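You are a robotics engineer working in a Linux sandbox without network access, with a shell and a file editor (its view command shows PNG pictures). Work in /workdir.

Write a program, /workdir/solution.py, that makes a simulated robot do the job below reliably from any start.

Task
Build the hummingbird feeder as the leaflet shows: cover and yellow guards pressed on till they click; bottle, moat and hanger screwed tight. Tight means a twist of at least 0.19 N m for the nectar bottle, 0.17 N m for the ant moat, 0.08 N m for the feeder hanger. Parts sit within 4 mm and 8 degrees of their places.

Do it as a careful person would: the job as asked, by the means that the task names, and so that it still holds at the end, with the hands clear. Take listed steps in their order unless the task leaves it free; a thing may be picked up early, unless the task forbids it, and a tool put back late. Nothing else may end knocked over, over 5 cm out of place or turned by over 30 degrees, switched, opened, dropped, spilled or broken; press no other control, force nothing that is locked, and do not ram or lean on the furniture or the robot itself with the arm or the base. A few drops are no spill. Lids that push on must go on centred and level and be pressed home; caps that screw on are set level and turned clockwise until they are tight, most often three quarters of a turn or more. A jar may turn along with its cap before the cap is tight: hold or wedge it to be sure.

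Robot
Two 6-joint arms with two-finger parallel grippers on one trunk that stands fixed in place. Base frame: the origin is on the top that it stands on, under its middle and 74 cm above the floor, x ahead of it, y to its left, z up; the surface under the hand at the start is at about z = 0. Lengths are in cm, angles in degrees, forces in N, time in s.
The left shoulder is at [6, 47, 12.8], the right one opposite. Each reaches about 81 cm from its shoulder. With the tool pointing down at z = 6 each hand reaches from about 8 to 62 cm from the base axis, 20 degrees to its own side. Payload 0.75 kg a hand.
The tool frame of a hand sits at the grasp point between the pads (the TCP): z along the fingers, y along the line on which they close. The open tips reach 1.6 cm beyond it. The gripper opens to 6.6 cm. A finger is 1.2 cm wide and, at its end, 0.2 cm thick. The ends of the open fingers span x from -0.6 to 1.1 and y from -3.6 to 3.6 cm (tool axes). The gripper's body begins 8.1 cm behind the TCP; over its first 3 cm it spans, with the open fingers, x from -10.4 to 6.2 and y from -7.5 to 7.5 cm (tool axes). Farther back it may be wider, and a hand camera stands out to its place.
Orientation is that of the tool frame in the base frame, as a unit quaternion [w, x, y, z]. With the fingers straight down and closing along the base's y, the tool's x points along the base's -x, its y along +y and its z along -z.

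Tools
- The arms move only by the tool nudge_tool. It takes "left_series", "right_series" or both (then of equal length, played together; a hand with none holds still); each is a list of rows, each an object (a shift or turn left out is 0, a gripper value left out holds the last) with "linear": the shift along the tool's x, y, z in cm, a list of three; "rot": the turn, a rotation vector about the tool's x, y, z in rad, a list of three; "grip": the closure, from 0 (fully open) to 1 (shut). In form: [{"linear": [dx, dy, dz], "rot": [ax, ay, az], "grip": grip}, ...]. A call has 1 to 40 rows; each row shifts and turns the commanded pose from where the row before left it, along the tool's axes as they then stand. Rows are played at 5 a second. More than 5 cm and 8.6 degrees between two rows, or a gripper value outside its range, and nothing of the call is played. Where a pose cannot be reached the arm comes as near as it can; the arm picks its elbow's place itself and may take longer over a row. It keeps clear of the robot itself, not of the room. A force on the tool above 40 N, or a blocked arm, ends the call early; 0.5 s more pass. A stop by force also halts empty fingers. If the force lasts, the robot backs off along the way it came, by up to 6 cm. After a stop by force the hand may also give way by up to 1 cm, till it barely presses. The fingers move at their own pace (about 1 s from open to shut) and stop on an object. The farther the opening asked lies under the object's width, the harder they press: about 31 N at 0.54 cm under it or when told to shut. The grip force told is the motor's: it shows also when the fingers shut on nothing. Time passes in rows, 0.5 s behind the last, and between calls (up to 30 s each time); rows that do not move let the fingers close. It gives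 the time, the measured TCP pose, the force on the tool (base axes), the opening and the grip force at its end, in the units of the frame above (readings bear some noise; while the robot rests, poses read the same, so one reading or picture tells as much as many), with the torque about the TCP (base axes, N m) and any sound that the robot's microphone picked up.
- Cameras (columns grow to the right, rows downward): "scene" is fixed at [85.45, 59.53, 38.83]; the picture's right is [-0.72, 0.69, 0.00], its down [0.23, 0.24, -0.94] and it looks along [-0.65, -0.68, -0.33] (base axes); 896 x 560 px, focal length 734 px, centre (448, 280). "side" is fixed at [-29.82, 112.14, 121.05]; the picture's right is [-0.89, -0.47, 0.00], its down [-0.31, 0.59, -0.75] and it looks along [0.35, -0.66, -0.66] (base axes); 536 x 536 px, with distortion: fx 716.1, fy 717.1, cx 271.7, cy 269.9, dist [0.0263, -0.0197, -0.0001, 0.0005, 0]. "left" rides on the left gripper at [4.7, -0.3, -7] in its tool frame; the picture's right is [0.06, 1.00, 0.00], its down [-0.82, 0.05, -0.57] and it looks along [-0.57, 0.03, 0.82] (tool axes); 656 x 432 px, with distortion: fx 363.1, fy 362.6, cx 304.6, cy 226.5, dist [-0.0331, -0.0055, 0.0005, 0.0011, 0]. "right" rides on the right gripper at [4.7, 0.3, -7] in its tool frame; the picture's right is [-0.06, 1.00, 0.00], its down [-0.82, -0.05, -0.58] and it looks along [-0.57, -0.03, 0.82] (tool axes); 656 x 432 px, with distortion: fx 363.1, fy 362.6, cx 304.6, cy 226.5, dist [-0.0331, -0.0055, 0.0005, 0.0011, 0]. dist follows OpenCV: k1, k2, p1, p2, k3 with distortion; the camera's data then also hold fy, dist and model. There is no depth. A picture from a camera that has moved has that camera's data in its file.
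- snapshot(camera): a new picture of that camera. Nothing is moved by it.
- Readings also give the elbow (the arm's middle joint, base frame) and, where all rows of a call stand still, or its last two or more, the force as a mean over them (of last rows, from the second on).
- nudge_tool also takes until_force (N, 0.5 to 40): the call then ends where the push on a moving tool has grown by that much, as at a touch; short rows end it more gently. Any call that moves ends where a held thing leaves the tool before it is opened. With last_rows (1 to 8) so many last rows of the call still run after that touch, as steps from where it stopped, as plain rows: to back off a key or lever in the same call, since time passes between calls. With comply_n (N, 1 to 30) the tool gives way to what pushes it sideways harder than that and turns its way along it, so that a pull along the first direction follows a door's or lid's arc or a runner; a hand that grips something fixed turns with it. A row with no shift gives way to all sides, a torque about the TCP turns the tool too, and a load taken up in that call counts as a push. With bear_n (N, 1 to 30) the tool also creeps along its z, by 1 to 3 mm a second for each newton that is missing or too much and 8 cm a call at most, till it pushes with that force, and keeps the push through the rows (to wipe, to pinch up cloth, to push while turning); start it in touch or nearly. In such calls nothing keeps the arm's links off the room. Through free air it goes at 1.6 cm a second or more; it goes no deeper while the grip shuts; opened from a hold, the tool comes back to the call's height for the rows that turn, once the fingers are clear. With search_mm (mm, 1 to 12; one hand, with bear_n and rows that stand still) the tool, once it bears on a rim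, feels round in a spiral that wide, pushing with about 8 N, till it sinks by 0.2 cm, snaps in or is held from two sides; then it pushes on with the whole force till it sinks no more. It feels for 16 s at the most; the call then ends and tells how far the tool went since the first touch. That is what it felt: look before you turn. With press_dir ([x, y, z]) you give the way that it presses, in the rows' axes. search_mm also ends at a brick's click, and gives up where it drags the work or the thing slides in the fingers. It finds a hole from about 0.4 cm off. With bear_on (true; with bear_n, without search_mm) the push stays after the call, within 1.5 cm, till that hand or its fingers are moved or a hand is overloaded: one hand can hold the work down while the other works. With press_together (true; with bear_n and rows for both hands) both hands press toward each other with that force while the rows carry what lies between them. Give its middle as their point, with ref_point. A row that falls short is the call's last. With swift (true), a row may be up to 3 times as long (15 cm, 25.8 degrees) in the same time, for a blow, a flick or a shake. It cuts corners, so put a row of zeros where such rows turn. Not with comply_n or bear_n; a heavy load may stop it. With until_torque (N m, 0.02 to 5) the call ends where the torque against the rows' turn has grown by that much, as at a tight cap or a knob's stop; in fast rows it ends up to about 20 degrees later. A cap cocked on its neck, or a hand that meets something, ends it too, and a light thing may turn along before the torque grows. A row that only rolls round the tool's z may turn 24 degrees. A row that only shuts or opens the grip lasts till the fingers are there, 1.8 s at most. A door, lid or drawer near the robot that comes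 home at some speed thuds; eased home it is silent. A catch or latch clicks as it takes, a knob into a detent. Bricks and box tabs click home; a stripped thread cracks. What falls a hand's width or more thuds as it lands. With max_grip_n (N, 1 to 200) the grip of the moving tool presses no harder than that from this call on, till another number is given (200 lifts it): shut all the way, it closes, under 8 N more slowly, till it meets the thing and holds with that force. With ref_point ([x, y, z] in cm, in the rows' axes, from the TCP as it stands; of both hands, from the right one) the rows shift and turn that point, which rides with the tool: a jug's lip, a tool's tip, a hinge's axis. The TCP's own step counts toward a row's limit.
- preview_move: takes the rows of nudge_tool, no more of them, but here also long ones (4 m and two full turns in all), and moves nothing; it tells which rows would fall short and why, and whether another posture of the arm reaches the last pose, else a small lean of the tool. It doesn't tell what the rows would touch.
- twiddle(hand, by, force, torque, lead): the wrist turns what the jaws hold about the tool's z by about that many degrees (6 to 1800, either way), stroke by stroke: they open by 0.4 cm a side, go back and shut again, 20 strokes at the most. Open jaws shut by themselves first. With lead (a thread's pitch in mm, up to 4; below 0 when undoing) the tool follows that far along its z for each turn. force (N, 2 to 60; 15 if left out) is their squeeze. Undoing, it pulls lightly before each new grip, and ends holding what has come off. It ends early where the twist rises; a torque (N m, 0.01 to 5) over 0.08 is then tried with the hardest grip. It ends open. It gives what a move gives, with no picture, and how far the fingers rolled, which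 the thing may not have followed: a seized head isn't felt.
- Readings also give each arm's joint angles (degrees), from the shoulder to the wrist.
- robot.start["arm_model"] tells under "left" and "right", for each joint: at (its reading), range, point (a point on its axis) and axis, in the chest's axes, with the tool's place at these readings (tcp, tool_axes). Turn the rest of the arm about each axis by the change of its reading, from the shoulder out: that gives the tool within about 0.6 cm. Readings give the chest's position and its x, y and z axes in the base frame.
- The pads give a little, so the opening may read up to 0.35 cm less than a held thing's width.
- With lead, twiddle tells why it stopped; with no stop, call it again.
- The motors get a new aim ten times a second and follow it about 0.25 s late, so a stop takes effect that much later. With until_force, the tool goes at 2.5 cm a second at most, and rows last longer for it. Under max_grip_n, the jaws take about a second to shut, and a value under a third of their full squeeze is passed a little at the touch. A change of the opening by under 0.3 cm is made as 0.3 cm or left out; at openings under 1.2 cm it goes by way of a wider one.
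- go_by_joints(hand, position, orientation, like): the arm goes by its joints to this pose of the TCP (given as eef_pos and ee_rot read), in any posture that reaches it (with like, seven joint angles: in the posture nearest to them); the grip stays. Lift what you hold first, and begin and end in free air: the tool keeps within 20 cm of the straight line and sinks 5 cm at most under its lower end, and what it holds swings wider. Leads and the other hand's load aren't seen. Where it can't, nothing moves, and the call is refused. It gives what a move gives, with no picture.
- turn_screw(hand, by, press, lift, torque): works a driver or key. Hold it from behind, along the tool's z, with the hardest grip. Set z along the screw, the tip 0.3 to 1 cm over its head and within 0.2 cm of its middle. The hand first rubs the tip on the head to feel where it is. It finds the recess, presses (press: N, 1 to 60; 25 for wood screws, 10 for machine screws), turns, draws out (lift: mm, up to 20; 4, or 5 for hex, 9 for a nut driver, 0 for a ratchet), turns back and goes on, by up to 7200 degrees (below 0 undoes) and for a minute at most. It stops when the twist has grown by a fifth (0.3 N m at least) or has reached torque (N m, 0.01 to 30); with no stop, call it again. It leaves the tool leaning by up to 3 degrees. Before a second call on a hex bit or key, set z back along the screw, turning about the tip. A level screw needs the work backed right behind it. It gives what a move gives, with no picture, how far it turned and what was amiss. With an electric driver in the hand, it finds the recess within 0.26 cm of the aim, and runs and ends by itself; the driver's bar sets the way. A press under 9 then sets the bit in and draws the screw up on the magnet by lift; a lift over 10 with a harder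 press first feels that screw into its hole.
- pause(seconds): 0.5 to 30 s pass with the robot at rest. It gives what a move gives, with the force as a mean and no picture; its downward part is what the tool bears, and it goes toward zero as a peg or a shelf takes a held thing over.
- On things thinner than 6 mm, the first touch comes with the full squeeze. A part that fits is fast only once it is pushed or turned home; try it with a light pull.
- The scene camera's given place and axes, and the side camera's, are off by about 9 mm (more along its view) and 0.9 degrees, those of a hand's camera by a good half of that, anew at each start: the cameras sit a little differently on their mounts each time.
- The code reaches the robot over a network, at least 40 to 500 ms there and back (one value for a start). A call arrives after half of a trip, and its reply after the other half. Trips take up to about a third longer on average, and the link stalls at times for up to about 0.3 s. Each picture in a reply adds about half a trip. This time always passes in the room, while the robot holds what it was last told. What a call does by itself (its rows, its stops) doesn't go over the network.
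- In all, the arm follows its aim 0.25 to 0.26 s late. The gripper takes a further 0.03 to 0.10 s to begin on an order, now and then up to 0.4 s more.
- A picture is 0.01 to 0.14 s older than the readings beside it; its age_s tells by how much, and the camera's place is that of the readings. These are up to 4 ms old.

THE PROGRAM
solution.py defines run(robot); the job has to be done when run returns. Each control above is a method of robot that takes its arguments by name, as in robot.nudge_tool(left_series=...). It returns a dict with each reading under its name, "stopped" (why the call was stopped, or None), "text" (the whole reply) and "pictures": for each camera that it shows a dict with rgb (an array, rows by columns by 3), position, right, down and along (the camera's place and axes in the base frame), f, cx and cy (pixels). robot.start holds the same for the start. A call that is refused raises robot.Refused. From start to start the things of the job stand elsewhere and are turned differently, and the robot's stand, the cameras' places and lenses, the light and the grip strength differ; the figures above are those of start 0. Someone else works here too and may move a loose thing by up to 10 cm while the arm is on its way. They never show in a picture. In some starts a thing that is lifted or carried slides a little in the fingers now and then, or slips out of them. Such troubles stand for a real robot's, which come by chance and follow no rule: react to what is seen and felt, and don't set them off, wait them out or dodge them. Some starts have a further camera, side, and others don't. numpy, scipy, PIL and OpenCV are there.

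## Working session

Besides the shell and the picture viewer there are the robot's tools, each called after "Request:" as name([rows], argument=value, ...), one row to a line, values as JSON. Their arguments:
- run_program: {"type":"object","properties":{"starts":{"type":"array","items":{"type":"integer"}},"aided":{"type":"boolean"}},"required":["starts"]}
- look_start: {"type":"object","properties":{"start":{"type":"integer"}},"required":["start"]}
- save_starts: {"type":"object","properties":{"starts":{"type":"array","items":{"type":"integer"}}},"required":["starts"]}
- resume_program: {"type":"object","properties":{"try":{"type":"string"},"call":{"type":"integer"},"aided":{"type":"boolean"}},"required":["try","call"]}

Start 0 reads:
time_s: 0.0
left_eef_pos: [37.31, 18.69, 20.95]
left_ee_rot: [-0.008, 0.003, 1.0, 0.007]
left_ft_force: [-0.4, 0.7, 0.2]
left_moment: [-0.03, 0.04, 0.04]
left_finger_gap: 6.59
left_gripper_force: 0.1
left_joint angles: [42.1, 13.2, 0.0, 76.3, 0.0, 91.8, 41.7]
left_elbow: [15.42, 38.5, 40.61]
right_eef_pos: [27.53, -7.87, 20.9]
right_ee_rot: [-0.006, -0.003, 1.0, -0.009]
right_ft_force: [0.3, 0.3, 0.3]
right_moment: [0.02, 0.02, -0.01]
right_finger_gap: 6.59
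right_gripper_force: 0.0
right_joint angles: [61.1, 18.4, 0.0, 68.8, 0.1, 94.0, 60.6]
right_elbow: [13.31, -33.78, 39.4]
chest position: [0.0, -0.0, 12.8]
chest axes: [[1.0, 0.0, 0.0], [0.0, 1.0, 0.0], [0.0, 0.0, 1.0]]
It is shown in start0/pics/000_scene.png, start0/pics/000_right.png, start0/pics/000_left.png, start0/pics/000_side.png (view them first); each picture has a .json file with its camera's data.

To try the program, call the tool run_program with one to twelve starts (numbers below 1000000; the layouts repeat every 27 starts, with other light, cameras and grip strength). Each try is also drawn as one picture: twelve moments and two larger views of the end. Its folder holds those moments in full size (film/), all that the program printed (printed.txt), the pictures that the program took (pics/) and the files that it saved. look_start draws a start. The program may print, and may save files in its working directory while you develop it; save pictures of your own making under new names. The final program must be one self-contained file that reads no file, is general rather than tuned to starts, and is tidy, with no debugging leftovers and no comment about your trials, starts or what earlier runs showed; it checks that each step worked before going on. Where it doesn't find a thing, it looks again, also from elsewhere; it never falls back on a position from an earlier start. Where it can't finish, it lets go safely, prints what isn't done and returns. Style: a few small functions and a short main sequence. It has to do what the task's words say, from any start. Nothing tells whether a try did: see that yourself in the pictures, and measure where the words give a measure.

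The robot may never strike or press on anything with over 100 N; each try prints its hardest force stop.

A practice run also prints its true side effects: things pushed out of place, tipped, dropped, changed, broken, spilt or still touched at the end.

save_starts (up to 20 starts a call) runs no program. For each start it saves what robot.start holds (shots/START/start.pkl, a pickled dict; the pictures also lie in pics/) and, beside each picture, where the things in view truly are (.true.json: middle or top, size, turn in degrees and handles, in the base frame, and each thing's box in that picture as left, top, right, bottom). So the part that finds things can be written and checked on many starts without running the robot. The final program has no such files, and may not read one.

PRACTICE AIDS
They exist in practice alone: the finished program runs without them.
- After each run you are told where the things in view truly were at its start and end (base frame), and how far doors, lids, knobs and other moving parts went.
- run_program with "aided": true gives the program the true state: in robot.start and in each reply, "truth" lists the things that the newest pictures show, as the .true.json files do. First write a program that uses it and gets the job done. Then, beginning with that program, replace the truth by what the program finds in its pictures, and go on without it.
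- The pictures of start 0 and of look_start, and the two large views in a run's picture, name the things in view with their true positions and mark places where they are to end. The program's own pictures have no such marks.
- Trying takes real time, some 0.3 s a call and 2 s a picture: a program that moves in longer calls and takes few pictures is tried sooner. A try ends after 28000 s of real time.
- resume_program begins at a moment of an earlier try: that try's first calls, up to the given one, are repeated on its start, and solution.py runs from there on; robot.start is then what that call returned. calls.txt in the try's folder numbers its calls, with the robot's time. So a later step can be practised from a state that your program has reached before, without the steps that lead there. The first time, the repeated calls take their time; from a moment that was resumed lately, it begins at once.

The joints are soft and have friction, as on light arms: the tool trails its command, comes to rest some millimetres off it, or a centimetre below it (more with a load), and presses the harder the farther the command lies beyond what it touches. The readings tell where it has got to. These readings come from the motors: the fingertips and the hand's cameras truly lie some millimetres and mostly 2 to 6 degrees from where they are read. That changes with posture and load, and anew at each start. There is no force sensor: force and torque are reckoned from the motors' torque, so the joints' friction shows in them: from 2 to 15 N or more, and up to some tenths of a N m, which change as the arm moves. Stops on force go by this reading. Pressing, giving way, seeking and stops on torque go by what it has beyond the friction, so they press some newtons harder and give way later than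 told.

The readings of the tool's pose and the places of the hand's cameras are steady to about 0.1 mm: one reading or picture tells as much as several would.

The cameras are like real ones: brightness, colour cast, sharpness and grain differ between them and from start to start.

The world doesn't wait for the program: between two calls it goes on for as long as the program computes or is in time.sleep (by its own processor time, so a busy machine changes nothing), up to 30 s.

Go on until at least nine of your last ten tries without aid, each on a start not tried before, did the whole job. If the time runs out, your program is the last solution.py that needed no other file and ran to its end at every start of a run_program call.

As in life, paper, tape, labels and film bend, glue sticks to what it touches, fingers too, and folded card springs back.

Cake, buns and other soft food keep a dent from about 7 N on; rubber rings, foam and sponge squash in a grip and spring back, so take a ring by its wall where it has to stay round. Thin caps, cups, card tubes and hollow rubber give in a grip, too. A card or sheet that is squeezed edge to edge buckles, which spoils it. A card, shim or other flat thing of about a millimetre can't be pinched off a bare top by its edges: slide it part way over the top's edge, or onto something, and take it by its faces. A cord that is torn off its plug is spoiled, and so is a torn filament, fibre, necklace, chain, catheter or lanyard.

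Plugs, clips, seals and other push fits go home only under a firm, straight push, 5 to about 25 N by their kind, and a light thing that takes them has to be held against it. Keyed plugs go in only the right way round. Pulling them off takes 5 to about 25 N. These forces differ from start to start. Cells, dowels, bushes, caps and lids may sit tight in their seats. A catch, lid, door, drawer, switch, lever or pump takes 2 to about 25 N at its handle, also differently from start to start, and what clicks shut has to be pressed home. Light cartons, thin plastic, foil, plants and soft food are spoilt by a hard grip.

```bash
cd /workdir; ls -laR . | head -50; nproc; free -g; python3 -c "import numpy, scipy, cv2, PIL; print(numpy.__version__, scipy.__version__, cv2.__version__, PIL.__version__)"; python3 --version; for f in start0/pics/*.json; do echo $f; cat $f; echo; done
```

```text
.:
total 16
drwxr-xr-x  4 agent agent 4096 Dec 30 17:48 .
drwxr-xr-x 22 root  root  4096 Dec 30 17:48 ..
drwxr-xr-x  2 agent agent 4096 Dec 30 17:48 pics
drwxr-xr-x  3 agent agent 4096 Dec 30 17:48 start0

./pics:
total 8
drwxr-xr-x 2 agent agent 4096 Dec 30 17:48 .
drwxr-xr-x 4 agent agent 4096 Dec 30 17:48 ..

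./start0:
total 12
drwxr-xr-x 3 agent agent 4096 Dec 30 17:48 .
drwxr-xr-x 4 agent agent 4096 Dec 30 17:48 ..
drwxr-xr-x 2 agent agent 4096 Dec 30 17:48 pics

./start0/pics:
total 1968
drwxr-xr-x 2 agent agent   4096 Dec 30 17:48 .
drwxr-xr-x 3 agent agent   4096 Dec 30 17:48 ..
-rw-r--r-- 1 agent agent    274 Jan  1  1970 000_left.json
-rw-r--r-- 1 agent agent 372277 Jan  1  1970 000_left.png
-rw-r--r-- 1 agent agent    275 Jan  1  1970 000_right.json
-rw-r--r-- 1 agent agent 372714 Jan  1  1970 000_right.png
-rw-r--r-- 1 agent agent    195 Jan  1  1970 000_scene.json
-rw-r--r-- 1 agent agent 803986 Jan  1  1970 000_scene.png
-rw-r--r-- 1 agent agent    276 Jan  1  1970 000_side.json
-rw-r--r-- 1 agent agent 437840 Jan  1  1970 000_side.png
2
               total        used        free      shared  buff/cache   available
Mem:               3           0           3           0           0           3
Swap:              0           0           0
2.3.5 1.16.1 4.12.0 12.3.0
Python 3.13.15
start0/pics/000_left.json
{"position": [32.61, 18.32, 27.99], "right": [-0.0548, 0.9984, 0.0157], "down": [0.8249, 0.0364, 0.5641], "along": [0.5626, 0.0438, -0.8255], "f": 363.1, "cx": 304.6, "cy": 226.5, "fy": 362.6, "dist": [-0.0331, -0.0055, 0.0005, 0.0011, 0], "model": "radial", "age_s": 0.044}
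start0/pics/000_right.json
{"position": [23.03, -7.49, 28.05], "right": [0.0508, 0.9986, -0.0169], "down": [0.8226, -0.0322, 0.5677], "along": [0.5664, -0.0428, -0.823], "f": 363.1, "cx": 304.6, "cy": 226.5, "fy": 362.6, "dist": [-0.0331, -0.0055, 0.0005, 0.0011, 0], "model": "radial", "age_s": 0.049}
start0/pics/000_scene.json
{"position": [85.45, 59.53, 38.83], "right": [-0.7202, 0.6938, 0.0], "down": [0.2295, 0.2382, -0.9437], "along": [-0.6547, -0.6797, -0.3307], "f": 733.5, "cx": 448.0, "cy": 280.0, "age_s": 0.077}
start0/pics/000_side.json
{"position": [-29.82, 112.14, 121.05], "right": [-0.885, -0.4656, 0.0], "down": [-0.3084, 0.5862, -0.7492], "along": [0.3488, -0.6631, -0.6623], "f": 716.1, "cx": 271.7, "cy": 269.9, "fy": 717.1, "dist": [0.0263, -0.0197, -0.0001, 0.0005, 0], "model": "radial", "age_s": 0.05}
```

View /workdir/start0/pics/000_scene.png

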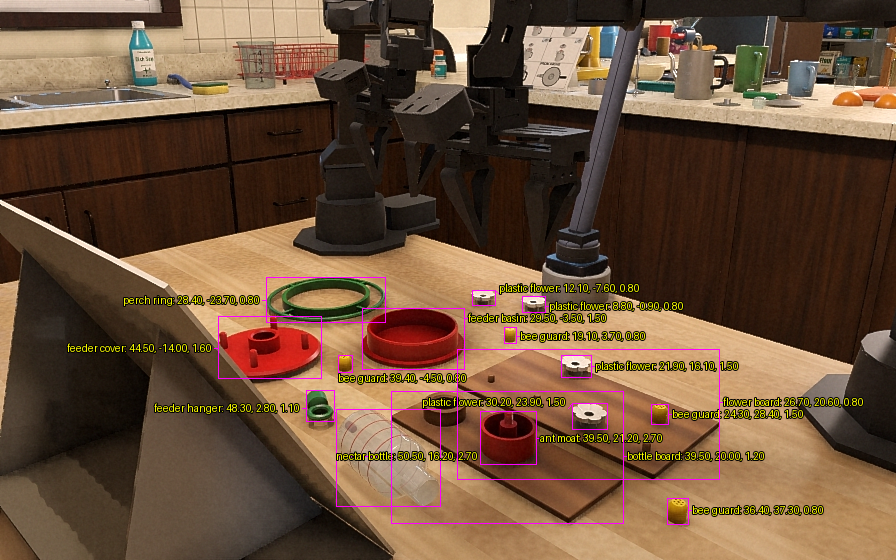

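View /workdir/start0/pics/000_right.png

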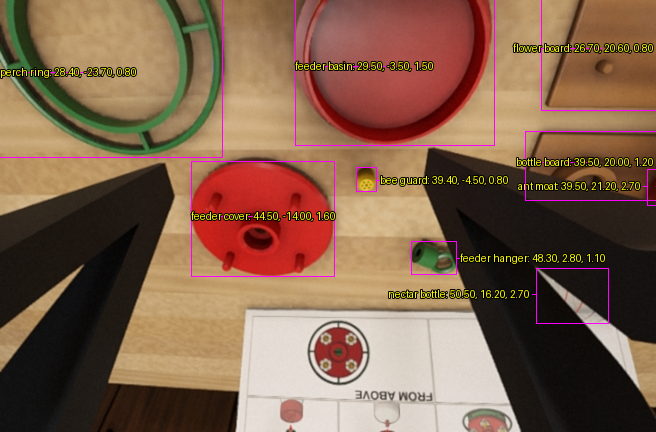

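View /workdir/start0/pics/000_left.png

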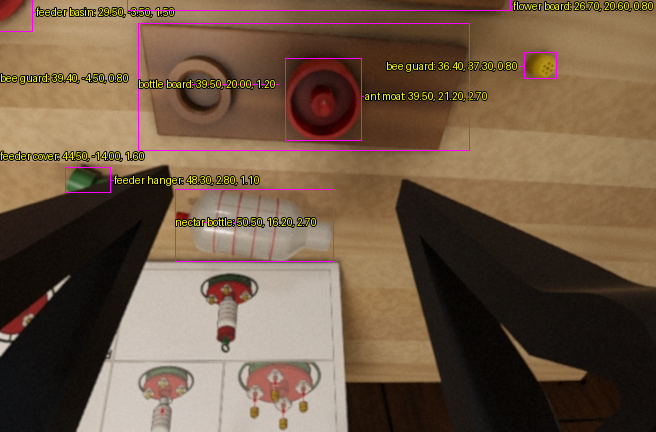

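View /workdir/start0/pics/000_side.png

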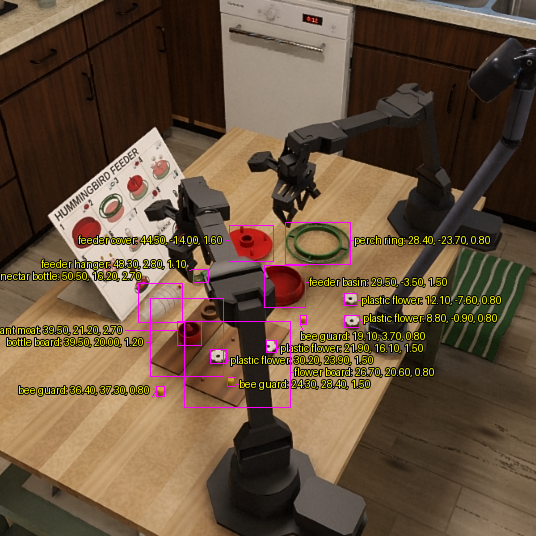

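Request:
save_starts(starts=[0,1,2,3,4,5,6,7,8,9,10,11,12,13])

```text
shots/0: start.pkl, pics/000_scene.true.json, pics/000_right.true.json, pics/000_left.true.json, pics/000_side.true.json
shots/1: start.pkl, pics/000_scene.true.json, pics/000_right.true.json, pics/000_left.true.json, pics/000_side.true.json
shots/2: start.pkl, pics/000_scene.true.json, pics/000_right.true.json, pics/000_left.true.json, pics/000_side.true.json
shots/3: start.pkl, pics/000_scene.true.json, pics/000_right.true.json, pics/000_left.true.json, pics/000_side.true.json
shots/4: start.pkl, pics/000_scene.true.json, pics/000_right.true.json, pics/000_left.true.json, pics/000_side.true.json
shots/5: start.pkl, pics/000_scene.true.json, pics/000_right.true.json, pics/000_left.true.json, pics/000_side.true.json
shots/6: start.pkl, pics/000_scene.true.json, pics/000_right.true.json, pics/000_left.true.json, pics/000_side.true.json
shots/7: start.pkl, pics/000_scene.true.json, pics/000_right.true.json, pics/000_left.true.json, pics/000_side.true.json
shots/8: start.pkl, pics/000_scene.true.json, pics/000_right.true.json, pics/000_left.true.json, pics/000_side.true.json
shots/9: start.pkl, pics/000_scene.true.json, pics/000_right.true.json, pics/000_left.true.json, pics/000_side.true.json
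shots/10: start.pkl, pics/000_scene.true.json, pics/000_right.true.json, pics/000_left.true.json, pics/000_side.true.json
shots/11: start.pkl, pics/000_scene.true.json, pics/000_right.true.json, pics/000_left.true.json, pics/000_side.true.json
shots/12: start.pkl, pics/000_scene.true.json, pics/000_right.true.json, pics/000_left.true.json, pics/000_side.true.json
shots/13: start.pkl, pics/000_scene.true.json, pics/000_right.true.json, pics/000_left.true.json, pics/000_side.true.json
```

Request:
save_starts(starts=[14,15,16,17,18,19,20,21,22,23,24,25,26,27,28])

```text
shots/14: start.pkl, pics/000_scene.true.json, pics/000_right.true.json, pics/000_left.true.json, pics/000_side.true.json
shots/15: start.pkl, pics/000_scene.true.json, pics/000_right.true.json, pics/000_left.true.json, pics/000_side.true.json
shots/16: start.pkl, pics/000_scene.true.json, pics/000_right.true.json, pics/000_left.true.json, pics/000_side.true.json
shots/17: start.pkl, pics/000_scene.true.json, pics/000_right.true.json, pics/000_left.true.json, pics/000_side.true.json
shots/18: start.pkl, pics/000_scene.true.json, pics/000_right.true.json, pics/000_left.true.json, pics/000_side.true.json
shots/19: start.pkl, pics/000_scene.true.json, pics/000_right.true.json, pics/000_left.true.json, pics/000_side.true.json
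shots/20: start.pkl, pics/000_scene.true.json, pics/000_right.true.json, pics/000_left.true.json, pics/000_side.true.json
shots/21: start.pkl, pics/000_scene.true.json, pics/000_right.true.json, pics/000_left.true.json, pics/000_side.true.json
shots/22: start.pkl, pics/000_scene.true.json, pics/000_right.true.json, pics/000_left.true.json, pics/000_side.true.json
shots/23: start.pkl, pics/000_scene.true.json, pics/000_right.true.json, pics/000_left.true.json, pics/000_side.true.json
shots/24: start.pkl, pics/000_scene.true.json, pics/000_right.true.json, pics/000_left.true.json, pics/000_side.true.json
shots/25: start.pkl, pics/000_scene.true.json, pics/000_right.true.json, pics/000_left.true.json, pics/000_side.true.json
shots/26: start.pkl, pics/000_scene.true.json, pics/000_right.true.json, pics/000_left.true.json, pics/000_side.true.json
shots/27: start.pkl, pics/000_scene.true.json, pics/000_right.true.json, pics/000_left.true.json, pics/000_side.true.json
shots/28: start.pkl, pics/000_scene.true.json, pics/000_right.true.json, pics/000_left.true.json, pics/000_side.true.json
```

```bash
cd /workdir; ls -R shots/0; cat shots/0/pics/000_scene.true.json; echo; python3 -c "
import pickle
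d=pickle.load(open('shots/0/start.pkl','rb'))
for k,v in d.items():
    if k=='pictures':
        for c,p in v.items(): print(c,{a:(b if a!='rgb' else b.shape) for a,b in p.items()})
    else: print(k,':',v)
"
```

```text
shots/0:
pics
start.pkl

shots/0/pics:
000_left.json
000_left.png
000_left.true.json
000_right.json
000_right.png
000_right.true.json
000_scene.json
000_scene.png
000_scene.true.json
000_side.json
000_side.png
000_side.true.json
{"time_s": 0.0, "things": [{"name": "feeder basin", "centre": [29.5, -3.5, 1.5], "size": [13.0, 13.0, 3.0], "yaw": -90.0, "tilt": 0, "foot_top_z": [0.0, 3.0], "box": [362, 308, 464, 369]}, {"name": "perch ring", "centre": [28.4, -23.7, 0.8], "size": [17.2, 17.2, 1.5], "yaw": -83.0, "tilt": 0, "foot_top_z": [0.0, 1.5], "handles": [[33.2, -27.4, 1.0]], "box": [266, 277, 385, 322]}, {"name": "plastic flower", "centre": [8.8, -0.9, 0.8], "size": [3.4, 2.9, 1.5], "yaw": -61.0, "tilt": 0, "foot_top_z": [0.0, 1.5], "box": [522, 296, 545, 312]}, {"name": "plastic flower", "centre": [30.2, 23.9, 1.5], "size": [3.4, 2.9, 1.5], "yaw": -89.0, "tilt": 0, "foot_top_z": [0.7, 2.2], "box": [572, 403, 607, 429]}, {"name": "plastic flower", "centre": [21.9, 16.1, 1.5], "size": [3.4, 2.9, 1.5], "yaw": 48.0, "tilt": 0, "foot_top_z": [0.7, 2.2], "box": [561, 355, 591, 377]}, {"name": "plastic flower", "centre": [12.1, -7.6, 0.8], "size": [3.4, 2.9, 1.5], "yaw": 31.0, "tilt": 0, "foot_top_z": [0.0, 1.5], "box": [472, 290, 495, 305]}, {"name": "feeder cover", "centre": [44.5, -14.0, 1.6], "size": [13.6, 13.6, 3.2], "yaw": -90.0, "tilt": 0, "foot_top_z": [0.0, 3.2], "handles": [[44.5, -14.0, 2.2]], "box": [218, 316, 321, 378]}, {"name": "bee guard", "centre": [36.4, 37.3, 0.8], "size": [1.6, 1.6, 1.6], "yaw": 127.0, "tilt": 0, "foot_top_z": [0.0, 1.6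], "box": [667, 498, 688, 524]}, {"name": "bee guard", "centre": [24.3, 28.4, 1.5], "size": [1.6, 1.6, 1.6], "yaw": -4.0, "tilt": 0, "foot_top_z": [0.7, 2.3], "box": [651, 404, 668, 424]}, {"name": "bee guard", "centre": [19.1, 3.7, 0.8], "size": [1.6, 1.6, 1.6], "yaw": 107.0, "tilt": 0, "foot_top_z": [0.0, 1.6], "box": [504, 327, 516, 343]}, {"name": "bee guard", "centre": [39.4, -4.5, 0.8], "size": [1.6, 1.6, 1.6], "yaw": -81.0, "tilt": 0, "foot_top_z": [0.0, 1.6], "box": [338, 355, 352, 372]}, {"name": "nectar bottle", "centre": [50.5, 16.2, 2.7], "size": [5.4, 5.4, 13.4], "yaw": -98.0, "tilt": 90, "foot_top_z": [0.0, 5.4], "box": [336, 409, 440, 506]}, {"name": "ant moat", "centre": [39.5, 21.2, 2.7], "size": [5.2, 5.2, 4.0], "yaw": -90.0, "tilt": 0, "foot_top_z": [0.7, 4.7], "box": [480, 411, 536, 464]}, {"name": "feeder hanger", "centre": [48.3, 2.8, 1.1], "size": [2.8, 2.2, 4.4], "yaw": 153.0, "tilt": 90, "foot_top_z": [0.0, 2.2], "box": [306, 390, 334, 421]}, {"name": "bottle board", "centre": [39.5, 20.0, 1.2], "size": [23.0, 8.0, 2.3], "yaw": -90.0, "tilt": 0, "foot_top_z": [0.0, 2.3], "box": [391, 391, 623, 523]}, {"name": "flower board", "centre": [26.7, 20.6, 0.8], "size": [25.0, 13.0, 1.5], "yaw": -89.0, "tilt": 0, "foot_top_z": [0.0, 1.5], "box": [457, 349, 719, 479]}]}
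stopped : None
text : time_s: 0.0
left_eef_pos: [37.31, 18.69, 20.95]
left_ee_rot: [-0.008, 0.003, 1.0, 0.007]
left_ft_force: [-0.4, 0.7, 0.2]
left_moment: [-0.03, 0.04, 0.04]
left_finger_gap: 6.59
left_gripper_force: 0.1
left_joint angles: [42.1, 13.2, 0.0, 76.3, 0.0, 91.8, 41.7]
left_elbow: [15.42, 38.5, 40.61]
right_eef_pos: [27.53, -7.87, 20.9]
right_ee_rot: [-0.006, -0.003, 1.0, -0.009]
right_ft_force: [0.3, 0.3, 0.3]
right_moment: [0.02, 0.02, -0.01]
right_finger_gap: 6.59
right_gripper_force: 0.0
right_joint angles: [61.1, 18.4, 0.0, 68.8, 0.1, 94.0, 60.6]
right_elbow: [13.31, -33.78, 39.4]
chest position: [0.0, -0.0, 12.8]
chest axes: [[1.0, 0.0, 0.0], [0.0, 1.0, 0.0], [0.0, 0.0, 1.0]]
time_s : 0.0
left_eef_pos : [37.31, 18.69, 20.95]
left_ee_rot : [-0.008, 0.003, 1.0, 0.007]
left_ft_force : [-0.4, 0.7, 0.2]
left_moment : [-0.03, 0.04, 0.04]
left_finger_gap : 6.59
left_gripper_force : 0.1
left_joint angles : [42.1, 13.2, 0.0, 76.3, 0.0, 91.8, 41.7]
left_elbow : [15.42, 38.5, 40.61]
right_eef_pos : [27.53, -7.87, 20.9]
right_ee_rot : [-0.006, -0.003, 1.0, -0.009]
right_ft_force : [0.3, 0.3, 0.3]
right_moment : [0.02, 0.02, -0.01]
right_finger_gap : 6.59
right_gripper_force : 0.0
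right_joint angles : [61.1, 18.4, 0.0, 68.8, 0.1, 94.0, 60.6]
right_elbow : [13.31, -33.78, 39.4]
chest position : [0.0, -0.0, 12.8]
chest axes : [[1.0, 0.0, 0.0], [0.0, 1.0, 0.0], [0.0, 0.0, 1.0]]
scene {'position': array([85.45, 59.53, 38.83]), 'right': array([-0.7202,  0.6938,  0.    ]), 'down': array([ 0.2295,  0.2382, -0.9437]), 'along': array([-0.6547, -0.6797, -0.3307]), 'f': 733.5, 'cx': 448.0, 'cy': 280.0, 'age_s': 0.077, 'rgb': (560, 896, 3)}
right {'position': array([23.03, -7.49, 28.05]), 'right': array([ 0.0508,  0.9986, -0.0169]), 'down': array([ 0.8226, -0.0322,  0.5677]), 'along': array([ 0.5664, -0.0428, -0.823 ]), 'f': 363.1, 'cx': 304.6, 'cy': 226.5, 'fy': 362.6, 'dist': array([-0.0331, -0.0055,  0.0005,  0.0011,  0.    ]), 'model': 'radial', 'age_s': 0.049, 'rgb': (432, 656, 3)}
left {'position': array([32.61, 18.32, 27.99]), 'right': array([-0.0548,  0.9984,  0.0157]), 'down': array([0.8249, 0.0364, 0.5641]), 'along': array([ 0.5626,  0.0438, -0.8255]), 'f': 363.1, 'cx': 304.6, 'cy': 226.5, 'fy': 362.6, 'dist': array([-0.0331, -0.0055,  0.0005,  0.0011,  0.    ]), 'model': 'radial', 'age_s': 0.044, 'rgb': (432, 656, 3)}
side {'position': array([-29.82, 112.14, 121.05]), 'right': array([-0.885 , -0.4656,  0.    ]), 'down': array([-0.3084,  0.5862, -0.7492]), 'along': array([ 0.3488, -0.6631, -0.6623]), 'f': 716.1, 'cx': 271.7, 'cy': 269.9, 'fy': 717.1, 'dist': array([ 0.0263, -0.0197, -0.0001,  0.0005,  0.    ]), 'model': 'radial', 'age_s': 0.05, 'rgb': (536, 536, 3)}
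arm_model : {'left': {'at': [42.12, 13.21, 0.01, 76.29, 0.03, 91.76, 41.72], 'range': [[-175.0, 175.0], [-104.0, 70.0], [0.0, 0.0], [2.0, 178.0], [-175.0, 175.0], [-105.0, 126.0], [-175.0, 175.0]], 'point': [[6.0, 47.0, -4.8], [6.0, 47.0, 0.0], [6.0, 47.0, 0.0], [15.38, 38.51, 27.85], [30.22, 25.1, 28.02], [37.64, 18.39, 28.11], [37.46, 18.55, 17.64]], 'axis': [[0.0, 0.0, -1.0], [0.6707, 0.7417, 0.0], [0.0, 0.0, 0.0], [0.6707, 0.7417, 0.0], [-0.7417, 0.6707, -0.0087], [0.6707, 0.7417, -0.0005], [0.0167, -0.0144, 0.9998]], 'slides': [False, False, False, False, False, False, False], 'tcp': [37.31, 18.68, 8.14], 'tool_axes': [[-0.9999, 0.0061, 0.016], [0.0063, 0.9999, 0.0143], [-0.0159, 0.0144, -0.9998]]}, 'right': {'at': [61.11, 18.39, 0.0, 68.78, 0.14, 94.04, 60.62], 'range': [[-175.0, 175.0], [-104.0, 70.0], [0.0, 0.0], [2.0, 178.0], [-175.0, 175.0], [-105.0, 126.0], [-175.0, 175.0]], 'point': [[6.0, -47.0, -4.8], [6.0, -47.0, 0.0], [6.0, -47.0, 0.0], [13.3, -33.76, 26.59], [22.95, -16.27, 27.58], [27.78, -7.53, 28.07], [27.65, -7.71, 17.6]], 'axis': [[0.0, 0.0, 1.0], [-0.8756, 0.4831, 0.0], [0.0, 0.0, 0.0], [-0.8756, 0.4831, 0.0], [0.4825, 0.8745, 0.0494], [-0.8756, 0.483, 0.0024], [-0.0123, -0.0172, -0.9998]], 'slides': [False, False, False, False, False, False, False], 'tcp': [27.54, -7.87, 8.1], 'tool_axes': [[-0.9999, -0.0078, 0.0116], [-0.008, 0.9998, -0.0171], [-0.0115, -0.0172, -0.9998]]}}
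```

```bash
cd /workdir; mkdir -p tools view; cat > tools/mont.py <<'EOF'
import sys, cv2, numpy as np
def mont(files, cols, scale=1.0, out='view/m.png', labels=None):
    ims=[cv2.imread(f) if isinstance(f,str) else f for f in files]
    ims=[cv2.resize(i,None,fx=scale,fy=scale,interpolation=cv2.INTER_AREA if scale<1 else cv2.INTER_CUBIC) for i in ims]
    h=max(i.shape[0] for i in ims); w=max(i.shape[1] for i in ims)
    rows=(len(ims)+cols-1)//cols
    M=np.zeros((rows*h,cols*w,3),np.uint8)
    for k,i in enumerate(ims):
        r,c=divmod(k,cols); M[r*h:r*h+i.shape[0],c*w:c*w+i.shape[1]]=i
        if labels: cv2.putText(M,str(labels[k]),(c*w+4,r*h+16),cv2.FONT_HERSHEY_SIMPLEX,0.5,(255,255,0),1,cv2.LINE_AA)
    cv2.imwrite(out,M)
if __name__=='__main__':
    import os
    fs=sys.argv[4:]
    mont(fs,int(sys.argv[2]),float(sys.argv[3]),sys.argv[1],[os.path.basename(f)[:-4] for f in fs])
EOF
python3 - <<'EOF'
import sys; sys.path.insert(0,'tools')
from mont import mont
mont([f'shots/{i}/pics/000_scene.png' for i in range(12)],3,0.7,'view/scenes0.png',list(range(12)))
mont([f'shots/{i}/pics/000_scene.png' for i in range(12,24)],3,0.7,'view/scenes1.png',list(range(12,24)))
import cv2
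im=cv2.imread('shots/0/pics/000_side.png')
cv2.imwrite('view/side0.png',cv2.resize(im[110:420,30:380],None,fx=4,fy=4,interpolation=cv2.INTER_CUBIC))
EOF
```

```text
(no output)
```

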